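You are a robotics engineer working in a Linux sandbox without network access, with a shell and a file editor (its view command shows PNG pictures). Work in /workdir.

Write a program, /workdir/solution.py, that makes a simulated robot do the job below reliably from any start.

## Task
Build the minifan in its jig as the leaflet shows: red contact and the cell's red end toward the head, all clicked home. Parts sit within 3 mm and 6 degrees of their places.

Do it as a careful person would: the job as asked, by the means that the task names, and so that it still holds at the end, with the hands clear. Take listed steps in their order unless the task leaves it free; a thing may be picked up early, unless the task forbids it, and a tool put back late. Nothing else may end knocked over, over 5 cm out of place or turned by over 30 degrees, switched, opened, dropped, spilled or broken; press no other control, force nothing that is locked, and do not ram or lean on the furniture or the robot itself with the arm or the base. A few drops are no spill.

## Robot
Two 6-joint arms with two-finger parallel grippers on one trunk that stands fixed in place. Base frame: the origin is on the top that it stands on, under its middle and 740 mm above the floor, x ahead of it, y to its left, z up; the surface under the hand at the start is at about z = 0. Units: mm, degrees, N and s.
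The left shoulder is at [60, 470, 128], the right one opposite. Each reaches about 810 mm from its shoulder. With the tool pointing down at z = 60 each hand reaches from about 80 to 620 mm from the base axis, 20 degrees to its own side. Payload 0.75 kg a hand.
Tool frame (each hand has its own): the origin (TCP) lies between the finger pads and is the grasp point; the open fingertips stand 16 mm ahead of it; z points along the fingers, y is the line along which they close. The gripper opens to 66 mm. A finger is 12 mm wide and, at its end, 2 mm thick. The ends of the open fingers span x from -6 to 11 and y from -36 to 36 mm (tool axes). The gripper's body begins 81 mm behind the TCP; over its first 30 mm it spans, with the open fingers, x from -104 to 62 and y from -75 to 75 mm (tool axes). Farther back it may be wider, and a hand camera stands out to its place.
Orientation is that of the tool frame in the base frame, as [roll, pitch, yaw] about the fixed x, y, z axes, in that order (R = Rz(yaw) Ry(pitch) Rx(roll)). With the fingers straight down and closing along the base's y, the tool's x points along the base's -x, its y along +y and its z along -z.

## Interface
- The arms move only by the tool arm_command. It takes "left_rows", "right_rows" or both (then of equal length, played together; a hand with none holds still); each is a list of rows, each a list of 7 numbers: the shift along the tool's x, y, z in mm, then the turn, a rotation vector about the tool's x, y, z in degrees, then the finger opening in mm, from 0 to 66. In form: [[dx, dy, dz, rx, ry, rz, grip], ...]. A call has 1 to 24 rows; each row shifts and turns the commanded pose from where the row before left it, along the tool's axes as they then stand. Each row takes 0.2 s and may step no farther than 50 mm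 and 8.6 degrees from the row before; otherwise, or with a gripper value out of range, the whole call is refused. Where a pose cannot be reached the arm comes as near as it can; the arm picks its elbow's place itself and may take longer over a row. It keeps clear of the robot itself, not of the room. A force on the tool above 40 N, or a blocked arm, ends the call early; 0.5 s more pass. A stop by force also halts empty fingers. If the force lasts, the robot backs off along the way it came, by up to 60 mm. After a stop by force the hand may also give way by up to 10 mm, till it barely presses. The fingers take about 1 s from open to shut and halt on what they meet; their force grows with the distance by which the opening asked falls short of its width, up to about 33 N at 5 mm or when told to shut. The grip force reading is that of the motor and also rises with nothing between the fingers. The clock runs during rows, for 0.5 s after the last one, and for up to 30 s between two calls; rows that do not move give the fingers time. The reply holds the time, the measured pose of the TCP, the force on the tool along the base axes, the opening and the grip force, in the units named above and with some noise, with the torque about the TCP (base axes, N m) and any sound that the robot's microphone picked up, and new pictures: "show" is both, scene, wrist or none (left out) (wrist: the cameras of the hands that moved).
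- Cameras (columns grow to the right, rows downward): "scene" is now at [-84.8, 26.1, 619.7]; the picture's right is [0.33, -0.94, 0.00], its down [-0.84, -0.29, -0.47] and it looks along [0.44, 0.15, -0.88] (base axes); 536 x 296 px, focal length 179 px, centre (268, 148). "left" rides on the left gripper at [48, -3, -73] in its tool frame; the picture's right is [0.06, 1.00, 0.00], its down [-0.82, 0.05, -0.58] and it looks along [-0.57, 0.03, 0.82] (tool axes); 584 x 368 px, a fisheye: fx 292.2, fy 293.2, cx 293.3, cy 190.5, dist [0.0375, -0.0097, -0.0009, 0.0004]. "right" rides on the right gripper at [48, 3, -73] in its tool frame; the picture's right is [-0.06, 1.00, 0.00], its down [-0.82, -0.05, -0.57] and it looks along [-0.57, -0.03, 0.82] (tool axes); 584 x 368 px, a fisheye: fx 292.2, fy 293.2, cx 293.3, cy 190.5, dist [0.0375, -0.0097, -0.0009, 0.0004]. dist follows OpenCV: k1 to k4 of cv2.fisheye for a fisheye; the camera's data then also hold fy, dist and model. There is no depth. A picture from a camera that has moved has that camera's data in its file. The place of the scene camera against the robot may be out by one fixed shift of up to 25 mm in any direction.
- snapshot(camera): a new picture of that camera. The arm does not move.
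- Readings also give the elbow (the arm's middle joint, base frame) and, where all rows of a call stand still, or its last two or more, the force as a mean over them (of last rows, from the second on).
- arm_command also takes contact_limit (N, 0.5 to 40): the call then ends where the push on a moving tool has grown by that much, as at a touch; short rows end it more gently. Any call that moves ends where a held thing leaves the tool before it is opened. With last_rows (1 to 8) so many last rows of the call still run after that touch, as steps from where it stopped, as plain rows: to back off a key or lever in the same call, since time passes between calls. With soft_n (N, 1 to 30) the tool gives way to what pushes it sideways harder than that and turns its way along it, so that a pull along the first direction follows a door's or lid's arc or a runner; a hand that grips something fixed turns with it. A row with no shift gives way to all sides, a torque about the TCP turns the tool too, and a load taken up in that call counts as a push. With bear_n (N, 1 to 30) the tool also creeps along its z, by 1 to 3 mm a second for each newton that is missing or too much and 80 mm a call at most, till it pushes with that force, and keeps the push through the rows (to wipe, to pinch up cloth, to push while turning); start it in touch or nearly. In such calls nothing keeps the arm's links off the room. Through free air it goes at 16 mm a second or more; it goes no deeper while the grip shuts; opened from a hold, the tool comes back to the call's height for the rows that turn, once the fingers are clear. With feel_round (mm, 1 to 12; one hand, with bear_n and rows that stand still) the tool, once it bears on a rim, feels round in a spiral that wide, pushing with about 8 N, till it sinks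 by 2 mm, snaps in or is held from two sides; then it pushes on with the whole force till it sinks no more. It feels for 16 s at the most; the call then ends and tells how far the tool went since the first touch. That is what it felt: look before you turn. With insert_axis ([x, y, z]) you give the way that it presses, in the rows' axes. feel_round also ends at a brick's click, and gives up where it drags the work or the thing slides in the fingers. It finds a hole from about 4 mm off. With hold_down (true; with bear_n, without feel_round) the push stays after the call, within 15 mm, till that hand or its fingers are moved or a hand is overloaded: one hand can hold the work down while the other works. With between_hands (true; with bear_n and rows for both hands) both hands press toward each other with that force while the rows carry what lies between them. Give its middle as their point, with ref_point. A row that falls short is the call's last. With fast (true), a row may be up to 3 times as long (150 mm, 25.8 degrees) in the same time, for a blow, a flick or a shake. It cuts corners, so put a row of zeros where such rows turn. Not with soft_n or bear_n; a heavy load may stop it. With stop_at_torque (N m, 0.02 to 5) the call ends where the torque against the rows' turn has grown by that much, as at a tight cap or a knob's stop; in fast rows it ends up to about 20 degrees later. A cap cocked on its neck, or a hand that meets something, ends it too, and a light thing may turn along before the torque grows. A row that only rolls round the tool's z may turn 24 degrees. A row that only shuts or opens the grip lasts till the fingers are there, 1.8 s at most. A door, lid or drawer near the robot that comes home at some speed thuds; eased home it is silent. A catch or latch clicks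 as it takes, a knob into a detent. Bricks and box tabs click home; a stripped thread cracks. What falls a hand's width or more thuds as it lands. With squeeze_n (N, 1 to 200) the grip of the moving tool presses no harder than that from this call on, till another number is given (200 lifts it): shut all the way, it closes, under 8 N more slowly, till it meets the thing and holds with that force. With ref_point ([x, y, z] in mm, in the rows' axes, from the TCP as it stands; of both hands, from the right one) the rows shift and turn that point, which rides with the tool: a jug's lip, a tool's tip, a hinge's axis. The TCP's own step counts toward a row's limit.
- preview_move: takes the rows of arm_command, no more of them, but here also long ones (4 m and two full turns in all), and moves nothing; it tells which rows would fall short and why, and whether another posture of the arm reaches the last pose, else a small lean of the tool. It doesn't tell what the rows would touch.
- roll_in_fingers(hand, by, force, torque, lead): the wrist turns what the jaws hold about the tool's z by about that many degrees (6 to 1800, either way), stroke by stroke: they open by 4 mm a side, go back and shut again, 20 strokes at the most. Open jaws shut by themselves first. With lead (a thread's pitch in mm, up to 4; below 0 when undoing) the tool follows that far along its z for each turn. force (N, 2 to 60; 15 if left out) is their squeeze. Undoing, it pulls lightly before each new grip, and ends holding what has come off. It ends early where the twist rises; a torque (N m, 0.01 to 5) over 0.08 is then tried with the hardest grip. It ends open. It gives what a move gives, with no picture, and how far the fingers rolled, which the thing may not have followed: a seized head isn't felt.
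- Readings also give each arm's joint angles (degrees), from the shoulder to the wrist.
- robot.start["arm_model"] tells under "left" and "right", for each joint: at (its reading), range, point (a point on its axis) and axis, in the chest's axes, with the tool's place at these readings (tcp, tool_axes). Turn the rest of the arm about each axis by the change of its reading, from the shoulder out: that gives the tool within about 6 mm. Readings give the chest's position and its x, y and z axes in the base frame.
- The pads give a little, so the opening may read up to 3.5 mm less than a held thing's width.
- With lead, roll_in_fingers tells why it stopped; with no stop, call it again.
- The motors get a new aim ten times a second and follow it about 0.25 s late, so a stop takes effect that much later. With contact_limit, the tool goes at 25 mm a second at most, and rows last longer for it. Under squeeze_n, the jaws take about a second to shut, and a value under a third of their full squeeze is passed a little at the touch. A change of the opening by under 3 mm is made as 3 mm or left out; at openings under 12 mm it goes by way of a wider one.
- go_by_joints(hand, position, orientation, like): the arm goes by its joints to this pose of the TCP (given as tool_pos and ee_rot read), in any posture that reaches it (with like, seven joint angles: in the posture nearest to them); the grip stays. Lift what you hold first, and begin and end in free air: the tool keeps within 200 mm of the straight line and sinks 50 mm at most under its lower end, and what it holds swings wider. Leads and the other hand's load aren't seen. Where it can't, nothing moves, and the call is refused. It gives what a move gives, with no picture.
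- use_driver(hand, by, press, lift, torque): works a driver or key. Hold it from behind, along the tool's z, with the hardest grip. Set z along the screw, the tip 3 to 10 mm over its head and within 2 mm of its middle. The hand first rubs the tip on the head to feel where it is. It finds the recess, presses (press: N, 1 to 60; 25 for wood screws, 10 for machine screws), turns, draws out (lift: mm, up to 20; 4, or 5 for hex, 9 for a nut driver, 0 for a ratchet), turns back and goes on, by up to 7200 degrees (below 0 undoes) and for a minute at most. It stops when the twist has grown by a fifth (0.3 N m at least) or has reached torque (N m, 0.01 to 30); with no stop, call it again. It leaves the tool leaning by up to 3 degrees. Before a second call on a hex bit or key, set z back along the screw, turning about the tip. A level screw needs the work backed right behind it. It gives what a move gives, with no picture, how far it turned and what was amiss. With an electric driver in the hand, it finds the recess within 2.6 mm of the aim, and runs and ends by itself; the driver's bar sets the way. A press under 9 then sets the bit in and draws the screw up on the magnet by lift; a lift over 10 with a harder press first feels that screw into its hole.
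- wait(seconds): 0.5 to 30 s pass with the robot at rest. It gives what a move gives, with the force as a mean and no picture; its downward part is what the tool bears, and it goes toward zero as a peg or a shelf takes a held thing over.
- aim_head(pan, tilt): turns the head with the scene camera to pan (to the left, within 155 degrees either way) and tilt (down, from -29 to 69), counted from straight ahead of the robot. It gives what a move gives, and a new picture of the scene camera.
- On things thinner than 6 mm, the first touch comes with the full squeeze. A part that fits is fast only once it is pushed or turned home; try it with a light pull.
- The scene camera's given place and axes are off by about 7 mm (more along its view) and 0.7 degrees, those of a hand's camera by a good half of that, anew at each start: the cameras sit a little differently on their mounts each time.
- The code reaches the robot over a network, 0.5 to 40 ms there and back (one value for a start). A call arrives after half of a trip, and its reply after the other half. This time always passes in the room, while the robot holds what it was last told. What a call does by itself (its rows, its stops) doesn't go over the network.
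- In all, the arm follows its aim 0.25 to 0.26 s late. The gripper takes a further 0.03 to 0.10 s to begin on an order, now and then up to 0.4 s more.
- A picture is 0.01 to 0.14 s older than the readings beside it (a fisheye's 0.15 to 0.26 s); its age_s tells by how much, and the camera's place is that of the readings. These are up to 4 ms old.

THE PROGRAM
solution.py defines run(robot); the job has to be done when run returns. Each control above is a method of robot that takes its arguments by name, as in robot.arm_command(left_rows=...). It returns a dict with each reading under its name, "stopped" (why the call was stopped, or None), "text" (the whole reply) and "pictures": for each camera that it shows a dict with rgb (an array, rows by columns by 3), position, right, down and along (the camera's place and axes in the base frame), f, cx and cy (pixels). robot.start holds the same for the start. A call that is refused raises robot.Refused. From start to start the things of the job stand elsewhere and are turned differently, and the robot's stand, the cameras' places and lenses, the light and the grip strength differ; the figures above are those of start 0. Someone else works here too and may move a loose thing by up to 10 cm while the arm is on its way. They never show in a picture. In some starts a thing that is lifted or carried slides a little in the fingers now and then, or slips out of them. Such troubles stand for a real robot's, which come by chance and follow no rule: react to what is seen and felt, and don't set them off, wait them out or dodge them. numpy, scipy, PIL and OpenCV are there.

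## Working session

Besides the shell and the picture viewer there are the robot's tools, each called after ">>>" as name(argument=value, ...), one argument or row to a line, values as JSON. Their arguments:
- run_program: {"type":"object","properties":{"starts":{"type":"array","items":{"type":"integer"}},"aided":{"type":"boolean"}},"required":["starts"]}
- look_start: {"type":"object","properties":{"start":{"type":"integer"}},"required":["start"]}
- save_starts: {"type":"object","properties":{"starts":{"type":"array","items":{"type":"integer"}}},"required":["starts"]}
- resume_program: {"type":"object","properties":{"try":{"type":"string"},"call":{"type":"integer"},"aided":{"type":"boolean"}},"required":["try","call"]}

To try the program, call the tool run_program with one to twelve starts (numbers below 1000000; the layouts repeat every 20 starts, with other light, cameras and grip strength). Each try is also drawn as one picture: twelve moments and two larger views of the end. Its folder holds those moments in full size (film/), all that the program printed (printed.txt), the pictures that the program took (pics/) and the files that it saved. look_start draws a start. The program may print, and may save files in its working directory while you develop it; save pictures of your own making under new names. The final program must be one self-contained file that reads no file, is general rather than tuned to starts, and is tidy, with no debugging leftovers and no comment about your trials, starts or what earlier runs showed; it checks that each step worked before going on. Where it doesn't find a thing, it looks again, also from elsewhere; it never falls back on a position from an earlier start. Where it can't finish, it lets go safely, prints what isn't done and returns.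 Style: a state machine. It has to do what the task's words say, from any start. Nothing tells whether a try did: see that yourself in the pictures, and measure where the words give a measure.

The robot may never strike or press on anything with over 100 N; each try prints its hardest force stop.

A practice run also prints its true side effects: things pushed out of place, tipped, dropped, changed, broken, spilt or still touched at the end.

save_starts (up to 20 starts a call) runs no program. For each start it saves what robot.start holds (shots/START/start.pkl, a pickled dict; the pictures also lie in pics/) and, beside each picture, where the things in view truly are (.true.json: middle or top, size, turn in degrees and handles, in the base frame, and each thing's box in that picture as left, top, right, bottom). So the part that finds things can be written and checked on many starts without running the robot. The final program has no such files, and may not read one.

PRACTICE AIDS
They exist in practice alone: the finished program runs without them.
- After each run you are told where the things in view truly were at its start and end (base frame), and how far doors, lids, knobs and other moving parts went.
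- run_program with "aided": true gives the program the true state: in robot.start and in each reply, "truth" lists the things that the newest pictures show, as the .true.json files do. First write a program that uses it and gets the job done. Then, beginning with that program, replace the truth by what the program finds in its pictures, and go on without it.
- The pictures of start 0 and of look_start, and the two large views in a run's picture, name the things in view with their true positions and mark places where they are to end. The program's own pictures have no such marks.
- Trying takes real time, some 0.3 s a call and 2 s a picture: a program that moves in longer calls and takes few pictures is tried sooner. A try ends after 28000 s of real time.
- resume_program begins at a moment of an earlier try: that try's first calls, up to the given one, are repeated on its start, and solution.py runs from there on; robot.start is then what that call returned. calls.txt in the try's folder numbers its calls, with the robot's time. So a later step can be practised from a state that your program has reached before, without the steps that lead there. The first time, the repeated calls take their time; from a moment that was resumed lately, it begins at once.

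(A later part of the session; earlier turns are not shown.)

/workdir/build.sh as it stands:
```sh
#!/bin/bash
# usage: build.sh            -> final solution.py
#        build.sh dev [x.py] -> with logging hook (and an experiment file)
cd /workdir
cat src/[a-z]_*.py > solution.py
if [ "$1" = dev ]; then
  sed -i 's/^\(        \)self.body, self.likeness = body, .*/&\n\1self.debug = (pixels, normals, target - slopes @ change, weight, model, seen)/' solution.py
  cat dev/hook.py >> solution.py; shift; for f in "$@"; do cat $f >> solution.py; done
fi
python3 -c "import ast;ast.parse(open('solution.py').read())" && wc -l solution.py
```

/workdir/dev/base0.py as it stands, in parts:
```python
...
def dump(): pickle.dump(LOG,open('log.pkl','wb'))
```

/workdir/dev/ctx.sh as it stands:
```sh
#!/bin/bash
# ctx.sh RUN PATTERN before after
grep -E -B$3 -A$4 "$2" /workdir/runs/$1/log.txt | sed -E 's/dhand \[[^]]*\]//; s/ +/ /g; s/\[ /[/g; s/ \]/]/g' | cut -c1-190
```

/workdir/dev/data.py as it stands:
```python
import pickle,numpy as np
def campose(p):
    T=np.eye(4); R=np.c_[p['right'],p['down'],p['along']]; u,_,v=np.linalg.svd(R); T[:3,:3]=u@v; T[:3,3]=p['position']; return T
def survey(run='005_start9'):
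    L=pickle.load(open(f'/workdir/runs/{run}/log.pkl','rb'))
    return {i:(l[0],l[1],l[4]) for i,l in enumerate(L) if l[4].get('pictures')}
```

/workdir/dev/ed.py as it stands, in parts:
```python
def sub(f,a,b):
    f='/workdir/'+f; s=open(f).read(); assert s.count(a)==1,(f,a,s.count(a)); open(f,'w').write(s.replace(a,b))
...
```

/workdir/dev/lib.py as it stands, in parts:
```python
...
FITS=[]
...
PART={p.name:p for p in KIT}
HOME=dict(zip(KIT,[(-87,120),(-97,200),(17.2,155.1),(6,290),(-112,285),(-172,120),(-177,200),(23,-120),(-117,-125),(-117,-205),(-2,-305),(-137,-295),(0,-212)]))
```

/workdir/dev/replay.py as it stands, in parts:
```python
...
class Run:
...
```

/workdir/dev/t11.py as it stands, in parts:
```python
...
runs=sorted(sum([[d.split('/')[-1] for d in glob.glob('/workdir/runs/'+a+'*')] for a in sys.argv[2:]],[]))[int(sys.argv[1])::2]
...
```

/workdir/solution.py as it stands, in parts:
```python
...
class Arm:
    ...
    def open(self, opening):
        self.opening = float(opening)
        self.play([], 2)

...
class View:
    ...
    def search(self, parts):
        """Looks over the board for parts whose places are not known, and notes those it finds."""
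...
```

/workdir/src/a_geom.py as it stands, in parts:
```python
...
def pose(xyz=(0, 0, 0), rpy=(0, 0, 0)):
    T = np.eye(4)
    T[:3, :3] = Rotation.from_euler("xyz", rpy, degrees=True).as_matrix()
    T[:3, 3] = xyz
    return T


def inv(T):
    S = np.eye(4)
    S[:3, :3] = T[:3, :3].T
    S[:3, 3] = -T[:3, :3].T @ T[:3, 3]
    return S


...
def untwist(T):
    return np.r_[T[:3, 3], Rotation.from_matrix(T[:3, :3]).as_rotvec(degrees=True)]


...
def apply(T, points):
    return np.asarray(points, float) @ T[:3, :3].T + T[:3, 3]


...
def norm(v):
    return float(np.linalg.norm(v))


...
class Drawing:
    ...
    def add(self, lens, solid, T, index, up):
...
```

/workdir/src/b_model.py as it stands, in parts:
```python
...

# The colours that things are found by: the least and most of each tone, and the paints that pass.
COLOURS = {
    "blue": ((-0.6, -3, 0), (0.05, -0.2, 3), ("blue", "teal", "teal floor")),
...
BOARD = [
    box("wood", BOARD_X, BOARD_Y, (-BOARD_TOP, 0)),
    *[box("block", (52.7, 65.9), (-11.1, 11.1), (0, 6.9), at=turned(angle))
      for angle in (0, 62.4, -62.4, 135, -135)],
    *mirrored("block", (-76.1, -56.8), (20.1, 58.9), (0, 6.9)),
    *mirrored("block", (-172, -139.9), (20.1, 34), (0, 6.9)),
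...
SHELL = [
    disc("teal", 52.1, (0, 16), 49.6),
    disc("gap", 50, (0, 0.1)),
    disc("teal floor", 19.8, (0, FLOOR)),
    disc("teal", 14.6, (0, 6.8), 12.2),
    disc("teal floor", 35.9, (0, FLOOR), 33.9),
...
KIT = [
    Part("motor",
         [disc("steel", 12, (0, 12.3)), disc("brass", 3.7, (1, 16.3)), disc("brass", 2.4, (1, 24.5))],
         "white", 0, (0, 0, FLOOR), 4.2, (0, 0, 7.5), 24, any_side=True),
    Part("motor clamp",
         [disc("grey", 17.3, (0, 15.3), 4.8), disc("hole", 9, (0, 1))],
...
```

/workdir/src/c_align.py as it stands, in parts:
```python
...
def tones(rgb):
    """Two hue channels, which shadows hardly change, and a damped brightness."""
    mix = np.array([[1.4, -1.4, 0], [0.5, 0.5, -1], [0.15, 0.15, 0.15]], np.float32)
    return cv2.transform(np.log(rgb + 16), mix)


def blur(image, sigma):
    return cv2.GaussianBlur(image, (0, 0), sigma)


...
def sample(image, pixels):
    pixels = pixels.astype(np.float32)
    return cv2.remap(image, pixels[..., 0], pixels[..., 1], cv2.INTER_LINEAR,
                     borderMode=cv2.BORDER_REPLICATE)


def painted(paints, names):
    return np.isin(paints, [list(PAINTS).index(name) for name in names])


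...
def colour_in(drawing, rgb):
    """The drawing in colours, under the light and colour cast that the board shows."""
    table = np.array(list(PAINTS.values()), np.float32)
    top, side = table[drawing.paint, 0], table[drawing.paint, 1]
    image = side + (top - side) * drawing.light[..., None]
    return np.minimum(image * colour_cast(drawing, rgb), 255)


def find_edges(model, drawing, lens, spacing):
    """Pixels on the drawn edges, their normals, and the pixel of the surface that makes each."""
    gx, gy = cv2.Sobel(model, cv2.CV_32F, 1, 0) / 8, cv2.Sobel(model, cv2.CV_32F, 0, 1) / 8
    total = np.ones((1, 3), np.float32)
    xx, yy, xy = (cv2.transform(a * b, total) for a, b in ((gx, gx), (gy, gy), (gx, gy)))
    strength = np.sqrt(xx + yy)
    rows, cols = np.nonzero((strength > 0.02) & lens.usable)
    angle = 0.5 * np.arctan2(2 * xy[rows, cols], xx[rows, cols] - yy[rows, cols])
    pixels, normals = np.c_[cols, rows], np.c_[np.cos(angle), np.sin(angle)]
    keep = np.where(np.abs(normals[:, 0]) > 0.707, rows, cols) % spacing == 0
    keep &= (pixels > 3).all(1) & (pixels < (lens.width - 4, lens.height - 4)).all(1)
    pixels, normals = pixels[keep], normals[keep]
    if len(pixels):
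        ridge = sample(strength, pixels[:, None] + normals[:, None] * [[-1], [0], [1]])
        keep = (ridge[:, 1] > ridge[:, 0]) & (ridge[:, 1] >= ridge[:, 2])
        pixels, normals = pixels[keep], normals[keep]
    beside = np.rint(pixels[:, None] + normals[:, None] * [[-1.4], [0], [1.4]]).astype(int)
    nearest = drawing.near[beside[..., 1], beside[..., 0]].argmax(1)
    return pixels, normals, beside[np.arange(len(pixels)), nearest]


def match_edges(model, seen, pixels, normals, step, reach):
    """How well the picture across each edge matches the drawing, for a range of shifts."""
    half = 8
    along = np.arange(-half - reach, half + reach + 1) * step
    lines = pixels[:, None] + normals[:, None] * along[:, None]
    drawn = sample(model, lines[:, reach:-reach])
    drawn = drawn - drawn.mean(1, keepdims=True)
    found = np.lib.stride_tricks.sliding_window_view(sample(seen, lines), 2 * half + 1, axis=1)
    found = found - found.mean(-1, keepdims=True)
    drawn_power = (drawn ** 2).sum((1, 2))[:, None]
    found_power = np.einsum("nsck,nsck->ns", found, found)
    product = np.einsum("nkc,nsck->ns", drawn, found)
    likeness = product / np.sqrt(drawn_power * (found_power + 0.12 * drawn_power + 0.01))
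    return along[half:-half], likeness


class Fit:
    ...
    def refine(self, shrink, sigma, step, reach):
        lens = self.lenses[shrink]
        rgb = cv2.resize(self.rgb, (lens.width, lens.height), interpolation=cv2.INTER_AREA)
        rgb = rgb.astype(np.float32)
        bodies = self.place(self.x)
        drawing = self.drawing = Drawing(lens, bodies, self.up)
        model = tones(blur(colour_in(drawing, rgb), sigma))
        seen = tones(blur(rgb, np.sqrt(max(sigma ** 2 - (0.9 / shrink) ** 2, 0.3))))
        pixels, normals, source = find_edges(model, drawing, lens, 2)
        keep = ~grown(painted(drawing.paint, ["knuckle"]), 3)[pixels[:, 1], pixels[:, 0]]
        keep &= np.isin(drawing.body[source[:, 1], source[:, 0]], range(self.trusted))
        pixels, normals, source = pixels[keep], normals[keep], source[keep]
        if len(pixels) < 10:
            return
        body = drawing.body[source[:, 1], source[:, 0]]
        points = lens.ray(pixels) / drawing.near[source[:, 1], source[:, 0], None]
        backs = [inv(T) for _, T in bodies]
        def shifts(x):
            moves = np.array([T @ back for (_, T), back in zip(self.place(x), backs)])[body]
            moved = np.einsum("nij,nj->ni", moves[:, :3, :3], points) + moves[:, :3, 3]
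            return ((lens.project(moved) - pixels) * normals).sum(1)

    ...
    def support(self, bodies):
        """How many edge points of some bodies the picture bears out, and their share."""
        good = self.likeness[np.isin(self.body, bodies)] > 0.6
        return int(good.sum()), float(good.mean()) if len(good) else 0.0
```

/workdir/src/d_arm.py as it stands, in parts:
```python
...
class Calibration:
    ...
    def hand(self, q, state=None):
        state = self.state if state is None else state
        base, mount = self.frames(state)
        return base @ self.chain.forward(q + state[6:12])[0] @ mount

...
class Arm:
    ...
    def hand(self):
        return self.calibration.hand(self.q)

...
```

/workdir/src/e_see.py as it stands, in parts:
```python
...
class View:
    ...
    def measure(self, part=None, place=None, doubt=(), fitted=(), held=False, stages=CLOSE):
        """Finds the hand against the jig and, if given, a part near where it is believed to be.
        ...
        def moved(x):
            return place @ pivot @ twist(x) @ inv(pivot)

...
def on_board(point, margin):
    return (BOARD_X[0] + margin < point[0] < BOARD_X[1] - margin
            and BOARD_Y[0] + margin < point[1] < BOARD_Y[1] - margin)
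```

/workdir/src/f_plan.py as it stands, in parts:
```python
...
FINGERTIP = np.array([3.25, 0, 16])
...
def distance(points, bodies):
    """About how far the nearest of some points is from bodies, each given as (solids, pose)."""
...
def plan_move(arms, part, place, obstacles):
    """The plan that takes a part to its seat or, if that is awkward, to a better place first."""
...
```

>>> run_program(
  starts=[102,106,108],
  aided=true,
)

```text
start 102: the program ran to its end; ended at 622 s after 511 calls; force stops 0; side effects: none; picture: runs/018_start102/film.png
truly, at the start (base frame, mm): small motor middle [360.0, 145.0, 34.0], turned -90.0 degrees; circuit board middle [275.0, 145.0, 29.0], turned -90.0 degrees; red contact plate middle [330.0, -100.0, 30.0], turned -90.0 degrees; black contact plate middle [330.0, -180.0, 30.0], turned -90.0 degrees; battery cell middle [445.0, -280.0, 30.0], turned -90.0 degrees; strap eye middle [310.0, -270.0, 28.0], turned -90.0 degrees; motor clamp middle [350.0, 225.0, 29.0], turned -90.0 degrees; fan rotor middle [463.0, 178.0, 29.0], turned -90.0 degrees; fan grille middle [453.0, 315.0, 40.0], turned -90.0 degrees; grille centre cap middle [335.0, 310.0, 27.0], turned -90.0 degrees; push button middle [270.0, 225.0, 27.0], turned -90.0 degrees; switch cover middle [470.0, -95.0, 31.0], turned -90.0 degrees; battery lid middle [447.0, -187.0, 31.0], turned -90.0 degrees; minifan shell middle [384.0, 25.0, 29.0], turned -90.0 degrees; minifan jig board middle [375.0, 25.0, 14.0], turned -90.0 degrees; minifan leaflet middle [640.0, 25.0, 133.0], turned -90.0 degrees
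truly, at the end (base frame, mm): circuit board middle [379.0, 24.0, 34.0], turned -89.0 degrees; red contact plate middle [357.0, 25.0, 32.0], turned -90.0 degrees; black contact plate middle [287.0, 25.0, 32.0], turned -91.0 degrees; battery cell middle [323.0, 25.0, 32.0], turned -90.0 degrees; strap eye middle [266.0, 25.0, 30.0], turned -90.0 degrees; motor clamp middle [447.0, 25.0, 31.0], turned -90.0 degrees; fan rotor middle [447.0, 23.0, 48.0], turned -90.0 degrees; fan grille middle [447.0, 25.0, 50.0], turned -90.0 degrees; grille centre cap middle [447.0, 25.0, 65.0], turned -90.0 degrees; push button middle [379.0, 24.0, 43.0], turned -90.0 degrees; switch cover middle [379.0, 25.0, 35.0], turned -90.0 degrees; battery lid middle [316.0, 25.0, 35.0], turned -90.0 degrees; folded yellow t-shirt middle [315.0, -522.0, 31.0], turned -89.0 degrees; folded yellow t-shirt middle [325.0, -518.0, 10.0], turned -91.0 degrees
Setback: the grille is not between the fingers.
Setback: the strap eye is not where it was.
Setback: the strap eye is not where it was.
The minifan is built.

start 106: the program ran to its end; ended at 645 s after 541 calls; force stops 0; side effects: none; picture: runs/018_start106/film.png
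truly, at the start (base frame, mm): small motor middle [360.0, 145.0, 34.0], turned -90.0 degrees; circuit board middle [275.0, 145.0, 29.0], turned -90.0 degrees; red contact plate middle [330.0, -100.0, 30.0], turned -90.0 degrees; black contact plate middle [330.0, -180.0, 30.0], turned -90.0 degrees; battery cell middle [445.0, -280.0, 30.0], turned -90.0 degrees; strap eye middle [310.0, -270.0, 28.0], turned -90.0 degrees; motor clamp middle [350.0, 225.0, 29.0], turned -90.0 degrees; fan rotor middle [463.0, 178.0, 29.0], turned -90.0 degrees; fan grille middle [453.0, 315.0, 40.0], turned -90.0 degrees; grille centre cap middle [335.0, 310.0, 27.0], turned -90.0 degrees; push button middle [270.0, 225.0, 27.0], turned -90.0 degrees; switch cover middle [470.0, -95.0, 31.0], turned -90.0 degrees; battery lid middle [447.0, -187.0, 31.0], turned -90.0 degrees; minifan shell middle [384.0, 25.0, 29.0], turned -90.0 degrees; minifan jig board middle [375.0, 25.0, 14.0], turned -90.0 degrees; minifan leaflet middle [640.0, 25.0, 133.0], turned -90.0 degrees
truly, at the end (base frame, mm): red contact plate middle [358.0, 25.0, 32.0], turned -90.0 degrees; black contact plate middle [288.0, 25.0, 32.0], turned -90.0 degrees; battery cell middle [323.0, 25.0, 32.0], turned -90.0 degrees; strap eye middle [267.0, 25.0, 30.0], turned -90.0 degrees; motor clamp middle [447.0, 25.0, 31.0], turned -90.0 degrees; fan rotor middle [448.0, 23.0, 48.0], turned -90.0 degrees; fan grille middle [447.0, 25.0, 50.0], turned -90.0 degrees; grille centre cap middle [447.0, 25.0, 65.0], turned -90.0 degrees; push button middle [379.0, 25.0, 43.0], turned -90.0 degrees; switch cover middle [379.0, 25.0, 35.0], turned -91.0 degrees; battery lid middle [316.0, 25.0, 35.0], turned -90.0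 degrees; folded yellow t-shirt middle [315.0, -522.0, 31.0], turned -89.0 degrees; folded yellow t-shirt middle [325.0, -518.0, 10.0], turned -91.0 degrees
Setback: the black contact is not where it was.
Setback: the strap eye is not between the fingers.
Setback: the strap eye is not between the fingers.
The minifan is built.

start 108: the program ran to its end; ended at 586 s after 505 calls; force stops 0; side effects: none; picture: runs/018_start108/film.png
truly, at the start (base frame, mm): small motor middle [360.0, 195.0, 34.0], turned -90.0 degrees; circuit board middle [275.0, 195.0, 29.0], turned -90.0 degrees; red contact plate middle [330.0, -50.0, 30.0], turned -90.0 degrees; black contact plate middle [330.0, -130.0, 30.0], turned -90.0 degrees; battery cell middle [445.0, -230.0, 30.0], turned -90.0 degrees; strap eye middle [310.0, -220.0, 28.0], turned -90.0 degrees; motor clamp middle [350.0, 275.0, 29.0], turned -90.0 degrees; fan rotor middle [463.0, 228.0, 29.0], turned -90.0 degrees; fan grille middle [453.0, 365.0, 40.0], turned -90.0 degrees; grille centre cap middle [335.0, 360.0, 27.0], turned -90.0 degrees; push button middle [270.0, 275.0, 27.0], turned -90.0 degrees; switch cover middle [470.0, -45.0, 31.0], turned -90.0 degrees; battery lid middle [447.0, -137.0, 31.0], turned -90.0 degrees; minifan shell middle [384.0, 75.0, 29.0], turned -90.0 degrees; minifan jig board middle [375.0, 75.0, 14.0], turned -90.0 degrees; minifan leaflet middle [640.0, 75.0, 133.0], turned -90.0 degrees
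truly, at the end (base frame, mm): circuit board middle [379.0, 75.0, 34.0], turned -89.0 degrees; red contact plate middle [357.0, 75.0, 32.0], turned -90.0 degrees; black contact plate middle [287.0, 75.0, 32.0], turned -90.0 degrees; strap eye middle [267.0, 75.0, 30.0], turned -90.0 degrees; motor clamp middle [447.0, 75.0, 31.0], turned -89.0 degrees; fan rotor middle [447.0, 73.0, 48.0], turned -89.0 degrees; fan grille middle [447.0, 75.0, 50.0], turned -89.0 degrees; grille centre cap middle [447.0, 75.0, 65.0], turned -89.0 degrees; push button middle [379.0, 75.0, 43.0], turned -91.0 degrees; switch cover middle [379.0, 75.0, 35.0], turned -90.0 degrees; battery lid middle [316.0, 75.0, 35.0], turned -90.0 degrees; folded yellow t-shirt middle [315.0, -472.0, 31.0], turned -89.0 degrees; folded yellow t-shirt middle [325.0, -468.0, 10.0], turned -91.0 degrees; minifan shell middle [384.0, 75.0, 29.0], turned -90.0 degrees; minifan jig board middle [375.0, 75.0, 14.0], turned -90.0 degrees; yellow t-shirt middle [610.0, -466.0, 28.0], its own corners (two of the hem, then the upper outer ends) [[547.0, -448.0, 2.0], [576.0, -535.0, 2.0], [606.0, -562.0, 1.0], [566.0, -383.0, 1.0]], the middle of its top edge [710.0, -487.0, 2.0], 20% lying open
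The minifan is built.
```

```bash
cd /workdir && cp dev/sol_017.py solution.py && dev/ctx.sh 018_start102 STOPPED 4 0; echo; dev/ctx.sh 018_start106 STOPPED 3 0; cat > dev/shares.py <<'EOF'
# shares.py RUNPREFIX... : min / low quantile of part share by state
import sys,glob,re,collections,numpy as np
D=collections.defaultdict(list)
for pre in sys.argv[1:]:
  for f in sorted(glob.glob(f'/workdir/runs/{pre}*/log.txt')):
    st=None;k=0
    for l in open(f):
        m=re.match(r'\s*[\d.]+ #(\d+) ([a-z_]+) (.*)',l)
        if m: st=m.group(2);k=0; continue
        m=re.search(r'#(\d+)\s+see jig ([\d.]+)/(\d+) dhand \[.*?\] ([a-z ]+) ([\d.]+)/(\d+)',l)
        if m: D[m.group(4),st+(str(k) if st in('pick',) else '')].append((float(m.group(5)),f.split('/')[-2]+':'+m.group(1))); k+=1
parts=list(dict.fromkeys(p for p,s in D))
for p in parts:
    print('%-14s'%p,' | '.join('%s %s med %.2f'%(s,' '.join('%.2f'%v[0] for v in sorted(D[p,s])[:3]),np.median([v[0] for v in D[p,s]])) for s in ('approach','pick0','pick1','align','verify')))
EOF
python3 dev/shares.py 015 016 018
```

```text
 170.7 #135 pick grille
 173.3 #136 move left [6.45 290.55 44.66] miss [0.2 0.67 0.44 0.2 -0.46 -0.33] q [15. 14. 102. 15. 60. 101.]
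 173.3 #136 settle True 0 [0.27 0.72 0.41 0.2 -0.46 -0.33] -> [0.27 0.72 0.41 0.2 -0.46 -0.33]
 174.0 #137 see jig 0.93/210 grille 0.04/101 d [-4.22 0.42 -0. 0. 0. -0.7] at [2.23 290.98 -0.04 0.02 0. -0.69] TRUE [3 200] z0 yaw2 tilt0
 174.0 #137 STOPPED the grille is not between the fingers
--
 503.1 #424 move right [-123.83 -0.37 60.] miss [-0.3 -1.73 1. 0.15 -0.17 0.02] q [68. 39. 57. -14. 77. -111.]
 505.7 #425 move right [-127.51 -295.04 74.5] miss [-1.68 -1.16 -4.37 -0.95 0.46 -0.06] q [42. -8. 122. -8. 56. -133.]
 506.4 #426 see jig 0.86/415 strap eye 0.48/49 d [0.7 -0.35 0. 0. -0. 2.23] at [-136.81 -295.63 0. -0. -0. 1.28] TRUE [-137 -295] z0 yaw0 tilt0
 506.4 #426 search {}
 506.4 #426 STOPPED the strap eye is not where it was
--
 514.8 #430 approach strap eye
 521.7 #432 move right [-127.19 -295.42 74.5] miss [2.29 -1.17 3.52 0.02 -0.64 0.07] q [43. -7. 123. -8. 56. -133.]
 522.4 #433 see jig 0.86/382 strap eye 0.44/44 d [0.21 0.19 -0. 0. -0. 1.54] at [-136.97 -295.44 0. 0. -0. 1.19] TRUE [-137 -295] z0 yaw0 tilt0
 522.4 #433 search {}
 522.4 #433 STOPPED the strap eye is not where it was

 399.4 #350 move left [-22.47 298.56 76.] miss [3.49 0.99 5.03 -0.17 -1.18 0.54] q [28. 1. 114. -11. 52. -147.]
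 400.1 #351 see jig 0.84/389 black contact 0.00/0 d [-0. 0. 0. 0. -0. 0.] at [-22.47 298.56 0. 0. -0. -0.2] TRUE [-117 -205] z0 yaw0 tilt0
 400.1 #351 search {}
 400.1 #351 STOPPED the black contact is not where it was
--
 525.6 #451 move right [-126.24 -295.11 21.1] miss [0.64 0.54 1.66 -0.33 -0.27 0.4] q [42. -1. 127. -8. 46. -128.]
 525.6 #451 settle True 0 [0.71 0.49 1.69 -0.33 -0.27 0.4] -> [0.71 0.49 1.69 -0.33 -0.27 0.4]
 526.3 #452 see jig 0.91/323 strap eye 0.43/77 d [-1.12 -0.11 -0. -0. -0.01 1.61] at [-137.35 -295.57 -0. -0. -0.01 1.99] TRUE [-137 -295] z0 yaw0 tilt0
 526.3 #452 STOPPED the strap eye is not between the fingers
--
 545.5 #461 move right [-126.48 -295.18 21.1] miss [-0.25 -0.25 0.16 -0.01 0.06 0.3] q [42. -1. 127. -8. 47. -129.]
 545.5 #461 settle True 0 [-0.27 -0.23 0.16 -0.01 0.06 0.3] -> [-0.27 -0.23 0.16 -0.01 0.06 0.3]
 546.2 #462 see jig 0.84/305 strap eye 0.42/76 d [-0.91 0.09 -0. -0. -0.01 0.92] at [-137.38 -295.53 -0. -0. -0.01 2.39] TRUE [-137 -295] z0 yaw0 tilt0
 546.2 #462 STOPPED the strap eye is not between the fingers
motor          approach 0.00 0.00 0.96 med 1.00 | pick0 0.94 0.95 0.95 med 0.96 | pick1 0.85 0.85 0.87 med 0.92 | align 0.58 0.62 0.62 med 0.77 | verify 0.88 0.92 0.93 med 0.97
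motor clamp    approach 0.93 0.97 0.97 med 0.99 | pick0 0.00 0.00 0.90 med 0.93 | pick1 0.72 0.82 0.84 med 0.90 | align 0.53 0.58 0.59 med 0.76 | verify 0.92 0.95 0.95 med 0.98
rotor          approach 0.69 0.69 0.71 med 0.73 | pick0 0.62 0.63 0.63 med 0.63 | pick1 0.59 0.61 0.62 med 0.64 | align 0.54 0.58 0.58 med 0.79 | verify 0.67 0.67 0.68 med 0.79
grille         approach 0.75 0.76 0.78 med 0.81 | pick0 0.04 0.76 0.78 med 0.82 | pick1 0.74 0.78 0.78 med 0.81 | align 0.68 0.68 0.68 med 0.73 | verify 0.73 0.73 0.74 med 0.78
centre cap     approach 1.00 1.00 1.00 med 1.00 | pick0 1.00 1.00 1.00 med 1.00 | pick1 1.00 1.00 1.00 med 1.00 | align 0.97 0.97 0.97 med 1.00 | verify 0.95 0.99 1.00 med 1.00
circuit board  approach 0.82 0.84 0.84 med 0.86 | pick0 0.93 0.93 0.93 med 0.94 | pick1 0.87 0.90 0.90 med 0.92 | align 0.27 0.29 0.31 med 0.46 | verify 0.46 0.47 0.48 med 0.55
button         approach 1.00 1.00 1.00 med 1.00 | pick0 1.00 1.00 1.00 med 1.00 | pick1 0.89 0.90 0.91 med 1.00 | align 0.59 0.60 0.62 med 0.86 | verify 0.89 0.93 0.94 med 1.00
switch cover   approach 1.00 1.00 1.00 med 1.00 | pick0 0.87 0.96 0.98 med 1.00 | pick1 0.83 0.83 0.84 med 1.00 | align 0.33 0.61 0.64 med 0.84 | verify 0.74 0.75 0.79 med 0.92
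red contact    approach 0.56 0.57 0.58 med 0.83 | pick0 0.65 0.65 0.68 med 0.80 | pick1 0.65 0.66 0.68 med 0.84 | align 0.68 0.73 0.75 med 0.96 | verify 1.00 1.00 1.00 med 1.00
black contact  approach 0.00 0.00 0.57 med 1.00 | pick0 0.78 0.91 0.97 med 1.00 | pick1 0.95 0.96 0.98 med 1.00 | align 0.78 0.80 0.81 med 0.91 | verify 0.92 0.93 0.93 med 1.00
cell           approach 0.80 1.00 1.00 med 1.00 | pick0 0.00 1.00 1.00 med 1.00 | pick1 0.98 0.99 0.99 med 1.00 | align 0.64 0.66 0.67 med 0.78 | verify 0.46 0.50 0.51 med 0.60
strap eye      approach 0.44 0.48 0.50 med 0.82 | pick0 0.42 0.43 0.46 med 0.72 | pick1 0.47 0.51 0.59 med 0.73 | align 0.69 0.71 0.76 med 0.96 | verify 0.70 0.78 0.78 med 0.83
battery lid    approach 1.00 1.00 1.00 med 1.00 | pick0 1.00 1.00 1.00 med 1.00 | pick1 1.00 1.00 1.00 med 1.00 | align 0.71 0.88 0.89 med 1.00 | verify 0.97 0.98 0.99 med 1.00
```

```bash
cd /workdir && cp -r src dev/src_017 && cd dev && cat ed.py && python3 - <<'EOF'
from ed import *
sub('c_align.py','''def find_edges(''','''def glaring(drawing, image):
    """The coloured drawing as it looks where the plastic's tops mirror a lamp."""
    shiny = (drawing.light > 0.9) & ~painted(drawing.paint, MATT)
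    return np.minimum(np.hypot(image, np.float32(GLARE) * shiny[..., None]), 255)


def find_edges(''')
sub('c_align.py','''def match_edges(model, seen, pixels, normals, step, reach):
    """How well the picture across each edge matches the drawing, for a range of shifts."""''','''def match_edges(models, seen, pixels, normals, step, reach):
    """How well the picture across each edge matches one of some drawings, for a range of shifts."""''')
sub('c_align.py','''    drawn = sample(model, lines[:, reach:-reach])
    drawn = drawn - drawn.mean(1, keepdims=True)
''','''    drawn = np.array([sample(model, lines[:, reach:-reach]) for model in models])
    drawn = drawn - drawn.mean(2, keepdims=True)
''')
sub('c_align.py','''    drawn_power = (drawn ** 2).sum((1, 2))[:, None]
''','''    drawn_power = (drawn ** 2).sum((2, 3))[..., None]
''')
sub('c_align.py','''np.einsum("nkc,nsck->ns", drawn, found)''','''np.einsum("mnkc,nsck->mns", drawn, found)''')
sub('c_align.py','''    return along[half:-half], likeness
''','''    return along[half:-half], likeness.max(0)
''')
sub('c_align.py','''        model = tones(blur(colour_in(drawing, rgb), sigma))
''','''        image = colour_in(drawing, rgb)
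        models = [tones(blur(look, sigma)) for look in (image, glaring(drawing, image))]
''')
sub('c_align.py','''find_edges(model, drawing, lens, 2)''','''find_edges(models[0], drawing, lens, 2)''')
sub('c_align.py','''match_edges(model, seen, pixels, normals, step, reach)
        odds''','''match_edges(models, seen, pixels, normals, step, reach)
        odds''')
sub('b_model.py','''
# The colours that things are found by''','''MATT = ("table", "wood", "label", "gap", "lip", "hole", "finger", "knuckle")
GLARE = 110

# The colours that things are found by''')
EOF
cd .. && sed -i 's/weight, model, seen)\//weight, models[0], seen)\//' build.sh && grep -n debug build.sh && sed -i 's/^for f in sorted(glob.glob(.\/workdir\/src.*/import os,re\nSRC=os.environ.get("SRC","\/workdir\/src")\nfor f in sorted(glob.glob(SRC+"\/[a-f]_*.py")): exec(compile(re.sub(r"(        self.body, self.likeness = body, .*)",r"\\1; self.debug=(pixels,normals,target-slopes@change,weight,seen,seen)",open(f).read()),f,"exec"))/' dev/lib.py && head -8 dev/lib.py && tail -8 dev/lib.py && cat dev/t11.py
```

```text
def sub(f,a,b):
    f='/workdir/'+f; s=open(f).read(); assert s.count(a)==1,(f,a,s.count(a)); open(f,'w').write(s.replace(a,b))
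def cut(f,a,b,new):
    f='/workdir/'+f; s=open(f).read(); i=s.index(a); j=s.index(b,i) if b else len(s); open(f,'w').write(s[:i]+new+s[j:])
7:  sed -i 's/^\(        \)self.body, self.likeness = body, .*/&\n\1self.debug = (pixels, normals, target - slopes @ change, weight, models[0], seen)/' solution.py
import sys,time; sys.path.insert(0,'/workdir/dev')
import glob
import os,re
SRC=os.environ.get("SRC","/workdir/src")
for f in sorted(glob.glob(SRC+"/[a-f]_*.py")): exec(compile(re.sub(r"(        self.body, self.likeness = body, .*)",r"\1; self.debug=(pixels,normals,target-slopes@change,weight,seen,seen)",open(f).read()),f,"exec"))
from data import *; from sheet import sheet
np.set_printoptions(linewidth=200,suppress=True,precision=2)
def lenses(p): return {k:Lens(p,k) for k in (1,2)}
_fi=Fit.__init__
def _init(self,*a,**k): _fi(self,*a,**k); FITS.append(self); del FITS[:-30]
Fit.__init__=_init
class Still:
    def __init__(s,start): s.start=start; s.reply=start
    def arm_command(s,**k): return s.reply
PART={p.name:p for p in KIT}
HOME=dict(zip(KIT,[(-87,120),(-97,200),(17.2,155.1),(6,290),(-112,285),(-172,120),(-177,200),(23,-120),(-117,-125),(-117,-205),(-2,-305),(-137,-295),(0,-212)]))
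# offline search test: for every survey / hover view, search for all loose parts and compare with the truth
from replay import *
import collections
TRUE = {'motor': 'small motor', 'rotor': 'fan rotor', 'grille': 'fan grille', 'centre cap': 'grille centre cap', 'button': 'push button', 'red contact': 'red contact plate', 'black contact': 'black contact plate', 'cell': 'battery cell'}
runs=sorted(sum([[d.split('/')[-1] for d in glob.glob('/workdir/runs/'+a+'*')] for a in sys.argv[2:]],[]))[int(sys.argv[1])::2]
stat=collections.defaultdict(collections.Counter)
for run in runs:
    R=Run(run); Y=[t for l in R.log for t in l[2].get('truth',[]) if t['name']=='minifan jig board'][0]['centre'][1]
    for v in R.views:
        if len(v['stages'])!=6 or (v['part'] is None and v['state'][0]==0): continue
        view,_=R.view(v); fitted=[PART[k] for k in v['fitted']]; T=R.truth(v['call'])
        if v['part']: view.measure(PART[v['part']],v['place'],v['doubt'],fitted,False,v['stages']); todo=[p for p in KIT if p not in fitted and p.colour==PART[v['part']].colour]
        else: view.measure(fitted=fitted,stages=COARSE); todo=[p for p in KIT if p not in fitted]
        for p in todo: view.places.pop(p,None)
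        view.search(todo); kind='hover' if v['part'] else 'far'
        for p in todo:
            t=T.get(TRUE.get(p.name,p.name)); c=np.array(t['centre'][:2])-(447,Y) if t else None
            if p in view.places:
                P=view.places[p]; e=norm(P[:2,3]-c) if t else 99; y=abs(wrap(yaw_of(P)-t['yaw']-90,p.period)) if t and p.period>20 else 0
                ok=e<6 and y<15; stat[p.name][kind+('+' if ok else ' WRONG')]+=1
                if not ok: print(run,v['call'],kind,p.name,P[:2,3],round(yaw_of(P)),'true',c)
            elif p.name==v['part']: stat[p.name]['hover-']+=1
for k,c in stat.items(): print(k.ljust(14),dict(sorted(c.items())))Traceback (most recent call last):
  File "<stdin>", line 2, in <module>
  File "/workdir/dev/ed.py", line 2, in sub
    f='/workdir/'+f; s=open(f).read(); assert s.count(a)==1,(f,a,s.count(a)); open(f,'w').write(s.replace(a,b))
                       ~~~~^^^
FileNotFoundError: [Errno 2] No such file or directory: '/workdir/c_align.py'
```

```bash
cd /workdir/dev && python3 - <<'EOF'
from ed import *
C='src/c_align.py'
sub(C,'''def find_edges(''','''def glaring(drawing, image):
    """The coloured drawing as it looks where the shiny tops mirror a lamp."""
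    shiny = (drawing.light > 0.9) & ~painted(drawing.paint, MATT)
    return np.minimum(np.hypot(image, np.float32(GLARE) * shiny[..., None]), 255)


def find_edges(''')
sub(C,'''def match_edges(model, seen, pixels, normals, step, reach):
    """How well the picture across each edge matches the drawing, for a range of shifts."""''','''def match_edges(models, seen, pixels, normals, step, reach):
    """How well the picture across each edge matches one of the models, for a range of shifts."""''')
sub(C,'''    drawn = sample(model, lines[:, reach:-reach])
    drawn = drawn - drawn.mean(1, keepdims=True)
''','''    drawn = np.array([sample(model, lines[:, reach:-reach]) for model in models])
    drawn = drawn - drawn.mean(2, keepdims=True)
''')
sub(C,'''    drawn_power = (drawn ** 2).sum((1, 2))[:, None]
''','''    drawn_power = (drawn ** 2).sum((2, 3))[..., None]
''')
sub(C,'''np.einsum("nkc,nsck->ns", drawn, found)''','''np.einsum("mnkc,nsck->mns", drawn, found)''')
sub(C,'''    return along[half:-half], likeness
''','''    return along[half:-half], likeness.max(0)
''')
sub(C,'''        model = tones(blur(colour_in(drawing, rgb), sigma))
''','''        image = colour_in(drawing, rgb)
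        models = [tones(blur(look, sigma)) for look in (image, glaring(drawing, image))]
''')
sub(C,'''find_edges(model, drawing, lens, 2)''','''find_edges(models[0], drawing, lens, 2)''')
sub(C,'''match_edges(model, seen, pixels, normals, step, reach)
        odds''','''match_edges(models, seen, pixels, normals, step, reach)
        odds''')
sub('src/b_model.py','''
# The colours that things are found by''','''MATT = ("table", "wood", "label", "gap", "lip", "hole", "finger", "knuckle")
GLARE = 110

# The colours that things are found by''')
EOF
cat > t12.py <<'EOF'
# t12.py tag runs... : replay all part measurements, store results
from replay import *
tag=sys.argv[1]; out={}
for run in sys.argv[2:]:
    R=Run(run)
    for v in R.views:
        if not v['part']: continue
        view,_=R.view(v); part=PART[v['part']]; h0=view.arm.hand; t=time.time()
        s=view.measure(part,v['place'],v['doubt'],[PART[k] for k in v['fitted']],v['held'],v['stages'])
        f=FITS[-1]
        out[run,v['call']]=dict(part=v['part'],held=v['held'],n=len(v['stages']),seated=v['doubt'][2]>1,share=s.share,points=s.points,place=untwist((view.arm.hand if v['held'] else np.eye(4))@s.place),tip=untwist(view.arm.hand@pose(FINGERTIP)@inv(h0@pose(FINGERTIP))),tipp=apply(view.arm.hand,FINGERTIP),jig=f.support(range(1,f.trusted))[1],t=time.time()-t)
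pickle.dump(out,open(f'/tmp/t12_{tag}.pkl','wb'))
EOF
export OMP_NUM_THREADS=1 OPENBLAS_NUM_THREADS=1
R="018_start102 018_start106 018_start108 015_start20 015_start22 015_start25 015_start27 015_start30"
(SRC=/workdir/dev/src_017 python3 t12.py old $R & python3 t12.py new $R; wait)
cat > t13.py <<'EOF'
import pickle,sys,numpy as np,collections
np.set_printoptions(precision=2,suppress=True,linewidth=200)
A,B=[pickle.load(open(f'/tmp/t12_{t}.pkl','rb')) for t in sys.argv[1:3]]
G=collections.defaultdict(list)
for k,a in A.items(): G[a['part'],'held' if a['held'] else 'seat' if a['seated'] else 'lying'].append((a,B[k],k))
for g,L in G.items():
    L2=[x for x in L if x[0]['share']>0.2]
    d=np.array([b['place']-a['place'] for a,b,k in L2]); dt=np.array([b['tipp']-a['tipp'] for a,b,k in L2])
    print('%-14s %-5s'%g,'min %.2f>%.2f med %.2f>%.2f'%(min(x[0]['share'] for x in L2),min(x[1]['share'] for x in L2),np.median([x[0]['share'] for x in L2]),np.median([x[1]['share'] for x in L2])),'dmean',d.mean(0)[:3],'dmax',np.abs(d).max(0)[:3],'tip',np.abs(dt).max(0),'absent',[(round(a['share'],2),round(b['share'],2)) for a,b,k in L if a['share']<=0.2])
print('time',sum(a['t'] for a in A.values())/len(A),sum(a['t'] for a in B.values())/len(B),'jig',np.mean([a['jig'] for a in A.values()]),np.mean([a['jig'] for a in B.values()]))
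EOF
python3 t13.py old new
```

```text
motor          lying min 0.87>0.87 med 0.96>0.97 dmean [ 0.05  0.04 -0.  ] dmax [0.34 0.22 0.01] tip [0.41 0.19 0.15] absent []
motor          held  min 0.68>0.70 med 0.76>0.76 dmean [ 0.04 -0.01  0.02] dmax [0.15 0.07 0.08] tip [0.06 0.05 0.07] absent []
motor          seat  min 0.94>0.95 med 0.97>0.97 dmean [ 0.03 -0.01  0.93] dmax [0.22 0.07 1.34] tip [0.05 0.05 0.07] absent []
motor clamp    lying min 0.72>0.90 med 0.94>0.95 dmean [-0.04  0.07 -0.02] dmax [0.18 0.27 0.04] tip [0.14 0.24 0.4 ] absent [(0.0, 0.0), (0.0, 0.0)]
motor clamp    held  min 0.53>0.57 med 0.73>0.81 dmean [ 0.06 -0.   -0.01] dmax [0.11 0.07 0.1 ] tip [0.06 0.06 0.09] absent []
motor clamp    seat  min 0.95>0.98 med 0.99>1.00 dmean [ 0.02  0.01 -0.3 ] dmax [0.09 0.12 0.52] tip [0.07 0.06 0.07] absent []
rotor          lying min 0.62>0.71 med 0.66>0.86 dmean [ 0.07  0.08 -0.  ] dmax [0.3  0.28 0.03] tip [0.14 0.14 0.31] absent []
rotor          held  min 0.68>0.83 med 0.82>0.92 dmean [0.05 0.   0.04] dmax [0.11 0.05 0.09] tip [0.06 0.07 0.09] absent []
rotor          seat  min 0.68>0.83 med 0.82>0.94 dmean [ 0.01  0.04 -0.18] dmax [0.24 0.08 1.04] tip [0.08 0.1  0.08] absent []
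grille         lying min 0.74>0.85 med 0.82>0.87 dmean [-0.01 -0.   -0.01] dmax [0.05 0.07 0.04] tip [0.09 0.06 0.14] absent [(0.04, 0.04)]
grille         held  min 0.68>0.76 med 0.73>0.80 dmean [ 0.03 -0.05 -0.07] dmax [0.2  0.12 0.2 ] tip [0.1  0.14 0.14] absent []
grille         seat  min 0.75>0.85 med 0.78>0.86 dmean [ 0.03 -0.04 -0.08] dmax [0.08 0.16 0.17] tip [0.07 0.19 0.12] absent []
centre cap     lying min 1.00>1.00 med 1.00>1.00 dmean [ 0.   -0.02 -0.02] dmax [0.05 0.08 0.03] tip [0.09 0.08 0.22] absent []
centre cap     held  min 0.97>0.96 med 1.00>1.00 dmean [-0.06  0.04 -0.  ] dmax [0.15 0.14 0.04] tip [0.04 0.02 0.09] absent []
centre cap     seat  min 1.00>1.00 med 1.00>1.00 dmean [-0.09  0.02 -0.59] dmax [0.21 0.11 0.72] tip [0.05 0.03 0.1 ] absent []
circuit board  lying min 0.84>0.91 med 0.92>0.94 dmean [-0.06  0.05 -0.  ] dmax [0.11 0.19 0.01] tip [0.04 0.23 0.09] absent []
circuit board  held  min 0.36>0.57 med 0.47>0.70 dmean [ 0.04 -0.03  0.02] dmax [0.15 0.19 0.11] tip [0.05 0.03 0.06] absent []
circuit board  seat  min 0.46>0.63 med 0.55>0.65 dmean [0.   0.06 0.15] dmax [0.26 0.14 0.6 ] tip [0.04 0.02 0.04] absent []
button         lying min 0.96>0.96 med 1.00>1.00 dmean [-0.03  0.01 -0.  ] dmax [0.14 0.18 0.  ] tip [0.08 0.05 0.08] absent []
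button         held  min 0.64>0.63 med 0.91>0.93 dmean [ 0.08  0.01 -0.02] dmax [0.34 0.13 0.05] tip [0.06 0.02 0.05] absent []
button         seat  min 0.96>0.96 med 0.99>1.00 dmean [-0.16 -0.01  0.23] dmax [0.42 0.06 0.41] tip [0.06 0.02 0.05] absent []
switch cover   lying min 0.83>0.84 med 1.00>1.00 dmean [ 0.05 -0.03 -0.01] dmax [0.15 0.2  0.03] tip [0.1  0.22 0.18] absent []
switch cover   held  min 0.64>0.69 med 0.81>0.88 dmean [ 0.02 -0.01  0.04] dmax [0.07 0.07 0.15] tip [0.04 0.05 0.07] absent []
switch cover   seat  min 0.74>0.84 med 0.87>0.91 dmean [ 0.09  0.01 -0.  ] dmax [0.31 0.06 0.54] tip [0.08 0.08 0.07] absent []
red contact    lying min 0.57>0.81 med 0.74>1.00 dmean [ 0.24 -0.01  0.  ] dmax [0.45 0.31 0.  ] tip [0.11 0.09 0.06] absent []
red contact    held  min 0.87>0.97 med 0.97>1.00 dmean [ 0.03  0.01 -0.03] dmax [0.1  0.04 0.11] tip [0.1  0.02 0.11] absent []
red contact    seat  min 1.00>1.00 med 1.00>1.00 dmean [0.02 0.04 0.02] dmax [0.04 0.09 0.12] tip [0.07 0.03 0.07] absent []
black contact  lying min 0.57>1.00 med 1.00>1.00 dmean [ 0.12 -0.02 -0.  ] dmax [0.29 0.33 0.01] tip [0.07 0.11 0.1 ] absent [(0.0, 0.0)]
black contact  held  min 0.78>0.80 med 0.91>0.92 dmean [ 0.05 -0.03  0.03] dmax [0.18 0.09 0.09] tip [0.05 0.05 0.09] absent []
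black contact  seat  min 0.92>0.92 med 0.97>0.97 dmean [ 0.01 -0.04 -0.2 ] dmax [0.1  0.14 0.38] tip [0.07 0.05 0.07] absent []
cell           lying min 0.80>0.80 med 1.00>1.00 dmean [-0.04 -0.01 -0.  ] dmax [0.43 0.06 0.01] tip [0.42 0.08 0.15] absent [(0.0, 0.02)]
cell           held  min 0.67>0.72 med 0.78>0.83 dmean [-0.02  0.05 -0.05] dmax [0.18 0.22 0.14] tip [0.13 0.05 0.08] absent []
cell           seat  min 0.51>0.62 med 0.60>0.68 dmean [-0.03  0.13  0.09] dmax [0.11 0.46 0.33] tip [0.08 0.06 0.03] absent []
strap eye      lying min 0.42>0.70 med 0.74>0.95 dmean [-0.09  0.14 -0.  ] dmax [0.54 0.66 0.01] tip [0.05 0.04 0.15] absent []
strap eye      held  min 0.74>0.75 med 0.92>0.92 dmean [ 0.06 -0.    0.05] dmax [0.14 0.06 0.08] tip [0.16 0.03 0.08] absent []
strap eye      seat  min 0.80>0.91 med 1.00>0.99 dmean [ 0.05 -0.01 -0.  ] dmax [0.35 0.04 0.67] tip [0.54 0.04 0.08] absent []
battery lid    lying min 1.00>1.00 med 1.00>1.00 dmean [ 0.06  0.06 -0.03] dmax [0.2  0.19 0.04] tip [0.22 0.22 0.15] absent []
battery lid    held  min 0.71>0.92 med 1.00>1.00 dmean [ 0.01 -0.   -0.01] dmax [0.25 0.38 0.58] tip [0.03 0.02 0.04] absent []
battery lid    seat  min 0.99>1.00 med 0.99>1.00 dmean [-0.04 -0.01 -0.13] dmax [0.18 0.05 0.24] tip [0.16 0.08 0.05] absent []
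time 0.1855058280220867 0.20288916504296073 jig 0.8022182719673204 0.8233540581541481
```

```bash
cd /workdir/dev && export OMP_NUM_THREADS=1 OPENBLAS_NUM_THREADS=1 && python3 - <<'EOF'
from lib import *
for tag in ('old','new'):
    A=pickle.load(open(f'/tmp/t12_{tag}.pkl','rb'))
    for p in KIT:
        if p.clicks: continue
        d=np.array([a['place'][:3]-p.seat for a in A.values() if a['part']==p.name and a['seated']]); d=d[np.abs(d[:,1])<20]
        print(tag,p.name.ljust(14),d.mean(0),'max dist %.2f'%np.linalg.norm(d,axis=1).max())
EOF
time (python3 t11.py 0 015 018 > /tmp/a0 & python3 t11.py 1 015 018 > /tmp/a1; wait); cat /tmp/a0 /tmp/a1
```

```text
old motor          [ 0.13  0.03 -0.7 ] max dist 1.14
old circuit board  [-0.31  0.1  -0.26] max dist 0.89
old red contact    [-0.22  0.06  0.6 ] max dist 0.95
old black contact  [-0.17  0.14  0.23] max dist 0.67
old cell           [ 0.15 -0.    0.39] max dist 1.37
old strap eye      [ 0.33 -0.01 -0.21] max dist 1.56
new motor          [0.16 0.02 0.22] max dist 1.06
new circuit board  [-0.31  0.16 -0.12] max dist 0.87
new red contact    [-0.21  0.1   0.62] max dist 0.96
new black contact  [-0.16  0.1   0.03] max dist 0.61
new cell           [0.12 0.15 0.49] max dist 1.17
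new strap eye      [ 0.38 -0.01 -0.22] max dist 1.49
015_start20 11 far circuit board [-171.32  120.02] 180 true [-172.  120.]
015_start35 128 far switch cover [  22.42 -121.38] -69 true [  23. -120.]
018_start108 113 far cell [ -13.28 -305.36] 180 true [  -2. -305.]
motor          {'far+': 8, 'hover+': 8}
motor clamp    {'far+': 10, 'hover+': 7, 'hover-': 2}
rotor          {'far+': 10, 'hover+': 8}
grille         {'far+': 10, 'hover+': 9}
centre cap     {'far+': 18, 'hover+': 8}
circuit board  {'far WRONG': 1, 'far+': 18, 'hover+': 8}
button         {'far+': 18, 'hover+': 8}
switch cover   {'far WRONG': 1, 'far+': 9, 'hover+': 14}
red contact    {'far+': 13, 'hover+': 8}
black contact  {'far+': 9, 'hover+': 8}
strap eye      {'far+': 24, 'hover+': 11}
battery lid    {'far+': 30, 'hover+': 8}
cell           {'far WRONG': 1, 'far+': 9, 'hover+': 9}
015_start22 9 far black contact [ -3.83 304.13] -16 true [-117. -205.]
015_start27 416 far cell [ -13.66 -305.4 ] -180 true [  -2. -305.]
015_start31 10 far black contact [ 58.6  317.09] -60 true [-117. -205.]
015_start31 123 far switch cover [  18.87 -125.58] 90 true [  23. -120.]
018_start106 9 far black contact [-22.57 298.47] 0 true [-117. -205.]
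motor clamp    {'far+': 11, 'hover+': 7, 'hover-': 1}
rotor          {'far+': 11, 'hover+': 7}
grille         {'far+': 8, 'hover+': 7}
centre cap     {'far+': 10, 'hover+': 7}
circuit board  {'far+': 11, 'hover+': 7}
button         {'far+': 11, 'hover+': 7}
black contact  {'far WRONG': 3, 'far+': 8, 'hover+': 7, 'hover-': 1}
motor          {'far+': 7, 'hover+': 8}
switch cover   {'far WRONG': 1, 'far+': 7, 'hover+': 11}
red contact    {'far+': 10, 'hover+': 7}
strap eye      {'far+': 23, 'hover+': 10}
battery lid    {'far+': 25, 'hover+': 7}
cell           {'far WRONG': 1, 'far+': 8, 'hover+': 10}
real	2m30.971s
user	4m35.390s
sys	0m1.040s
```

```bash
cd /workdir/dev && cat > moved.py <<'EOF'
# moved.py RUNPREFIX... : parts that jumped while not held
import sys,glob,pickle,numpy as np
for pre in sys.argv[1:]:
  for f in sorted(glob.glob(f'/workdir/runs/{pre}*/log.pkl')):
    log=pickle.load(open(f,'rb'))[0]; last={}; Y=None; done=set()
    for i,l in enumerate(log):
        for t in l[2].get('truth',[]) if l[1].get('show') else []:
            if t['name']=='minifan jig board': Y=t['centre'][1]
            c=np.array(t['centre']); n=t['name']
            if n in last and n not in done and np.linalg.norm(c-last[n])>4:
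                done.add(n)
                if c[2]<last[n][2]+3 and Y: print(f.split('/')[-2],i+1,n,(last[n]-(447,Y,0))[:2],'->',(c-(447,Y,0))[:2],'dz',c[2]-last[n][2],'dist %.0f'%np.linalg.norm(c-last[n]),'yaw',t.get('yaw',0)+90,'tilt',t.get('tilt'))
            last[n]=c
EOF
python3 moved.py 013 014 015 016 018 | grep -v shirt
```

```text
013_start4 170 grille centre cap [-112.  285.] -> [-97. 187.] dz 0.0 dist 99 yaw 1.0 tilt 0
014_start3 87 fan rotor [ 16. 153.] -> [-43. 186.] dz 0.0 dist 68 yaw 1.0 tilt 0
014_start9 144 fan grille [  6. 290.] -> [-29. 253.] dz 0.0 dist 51 yaw -1.0 tilt 0
015_start20 51 motor clamp [-97. 200.] -> [-179.  163.] dz 0.0 dist 90 yaw 2.0 tilt 0
015_start25 443 battery cell [  -2. -305.] -> [ -69. -305.] dz 0.0 dist 67 yaw 1.0 tilt 5
015_start27 43 motor clamp [-97. 200.] -> [-55. 157.] dz 0.0 dist 60 yaw -3.0 tilt 0
015_start36 11 small motor [-87. 120.] -> [-130.  162.] dz 0.0 dist 60 yaw 12.0 tilt 0
016_start20 13 small motor [-87. 120.] -> [-139.  178.] dz 0.0 dist 78 yaw 6.0 tilt 0
018_start102 137 fan grille [  6. 290.] -> [  3. 200.] dz 0.0 dist 90 yaw 2.0 tilt 0
```

```bash
cd /workdir/dev && export OMP_NUM_THREADS=1 OPENBLAS_NUM_THREADS=1 && cat > t14.py <<'EOF'
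# reach of moved parts
from replay import *
run=sys.argv[1]; R=Run(run); rng=np.random.default_rng(0)
for side in ('left','right'):
    R.view([v for v in R.views if v['side']==side][-1])
arms=list(R.arms.values())
for k,p in enumerate(KIT):
    if 'contact' in p.name: continue
    places={q:(pose(q.seat) if j<k else pose((*HOME[q],0))) for j,q in enumerate(KIT) if q is not p}
    obs=[(BOARD[1:],np.eye(4)),(SHELL,np.eye(4))]+[(q.solids,T) for q,T in places.items()]
    n=0; bad=[]; relay=0; costs=[]
    for _ in range(400):
        a=rng.uniform(0,2*np.pi); T=pose((*(np.array(HOME[p])+rng.uniform(50,100)*np.array([np.cos(a),np.sin(a)])),0),(0,0,rng.normal(0,6)))
        pts=apply(T,p.outline)
        if not all(on_board(x,0) for x in pts) or distance(pts,obs)<3: continue
        plan=plan_move(arms,p,T,obs); n+=1
        if plan is None: bad.append(T[:2,3].round().astype(int).tolist())
        else: relay+=not plan.final; costs.append(plan.cost)
        if n==24: break
    print(run,p.name.ljust(14),n,'relay',relay,'max cost %.1f'%max(costs),'none',bad,flush=True)
EOF
time (python3 t14.py 018_start102 > /tmp/a0 & python3 t14.py 018_start108 > /tmp/a1; wait); cat /tmp/a0 /tmp/a1
```

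```text
018_start102 motor          24 relay 0 max cost 1.9 none []
018_start102 motor clamp    24 relay 0 max cost 1.7 none []
018_start102 rotor          24 relay 0 max cost 1.5 none []
018_start102 grille         24 relay 0 max cost 1.7 none []
018_start102 centre cap     24 relay 0 max cost 1.7 none []
018_start102 circuit board  24 relay 0 max cost 1.0 none []
018_start102 button         24 relay 0 max cost 0.9 none []
018_start102 switch cover   24 relay 0 max cost 15.2 none []
018_start102 cell           24 relay 0 max cost 12.4 none []
018_start102 strap eye      24 relay 0 max cost 1.8 none []
018_start102 battery lid    24 relay 0 max cost 1.6 none []
018_start108 motor          24 relay 0 max cost 0.9 none []
018_start108 motor clamp    24 relay 0 max cost 0.9 none []
018_start108 rotor          24 relay 0 max cost 0.7 none []
018_start108 grille         24 relay 0 max cost 0.7 none []
018_start108 centre cap     24 relay 0 max cost 0.8 none []
018_start108 circuit board  24 relay 0 max cost 1.0 none []
018_start108 button         24 relay 0 max cost 1.0 none []
018_start108 switch cover   24 relay 14 max cost 13.8 none []
018_start108 cell           24 relay 2 max cost 11.5 none []
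018_start108 strap eye      24 relay 0 max cost 4.2 none []
018_start108 battery lid    24 relay 0 max cost 4.5 none []
real	6m19.124s
user	12m22.020s
sys	0m0.145s
```

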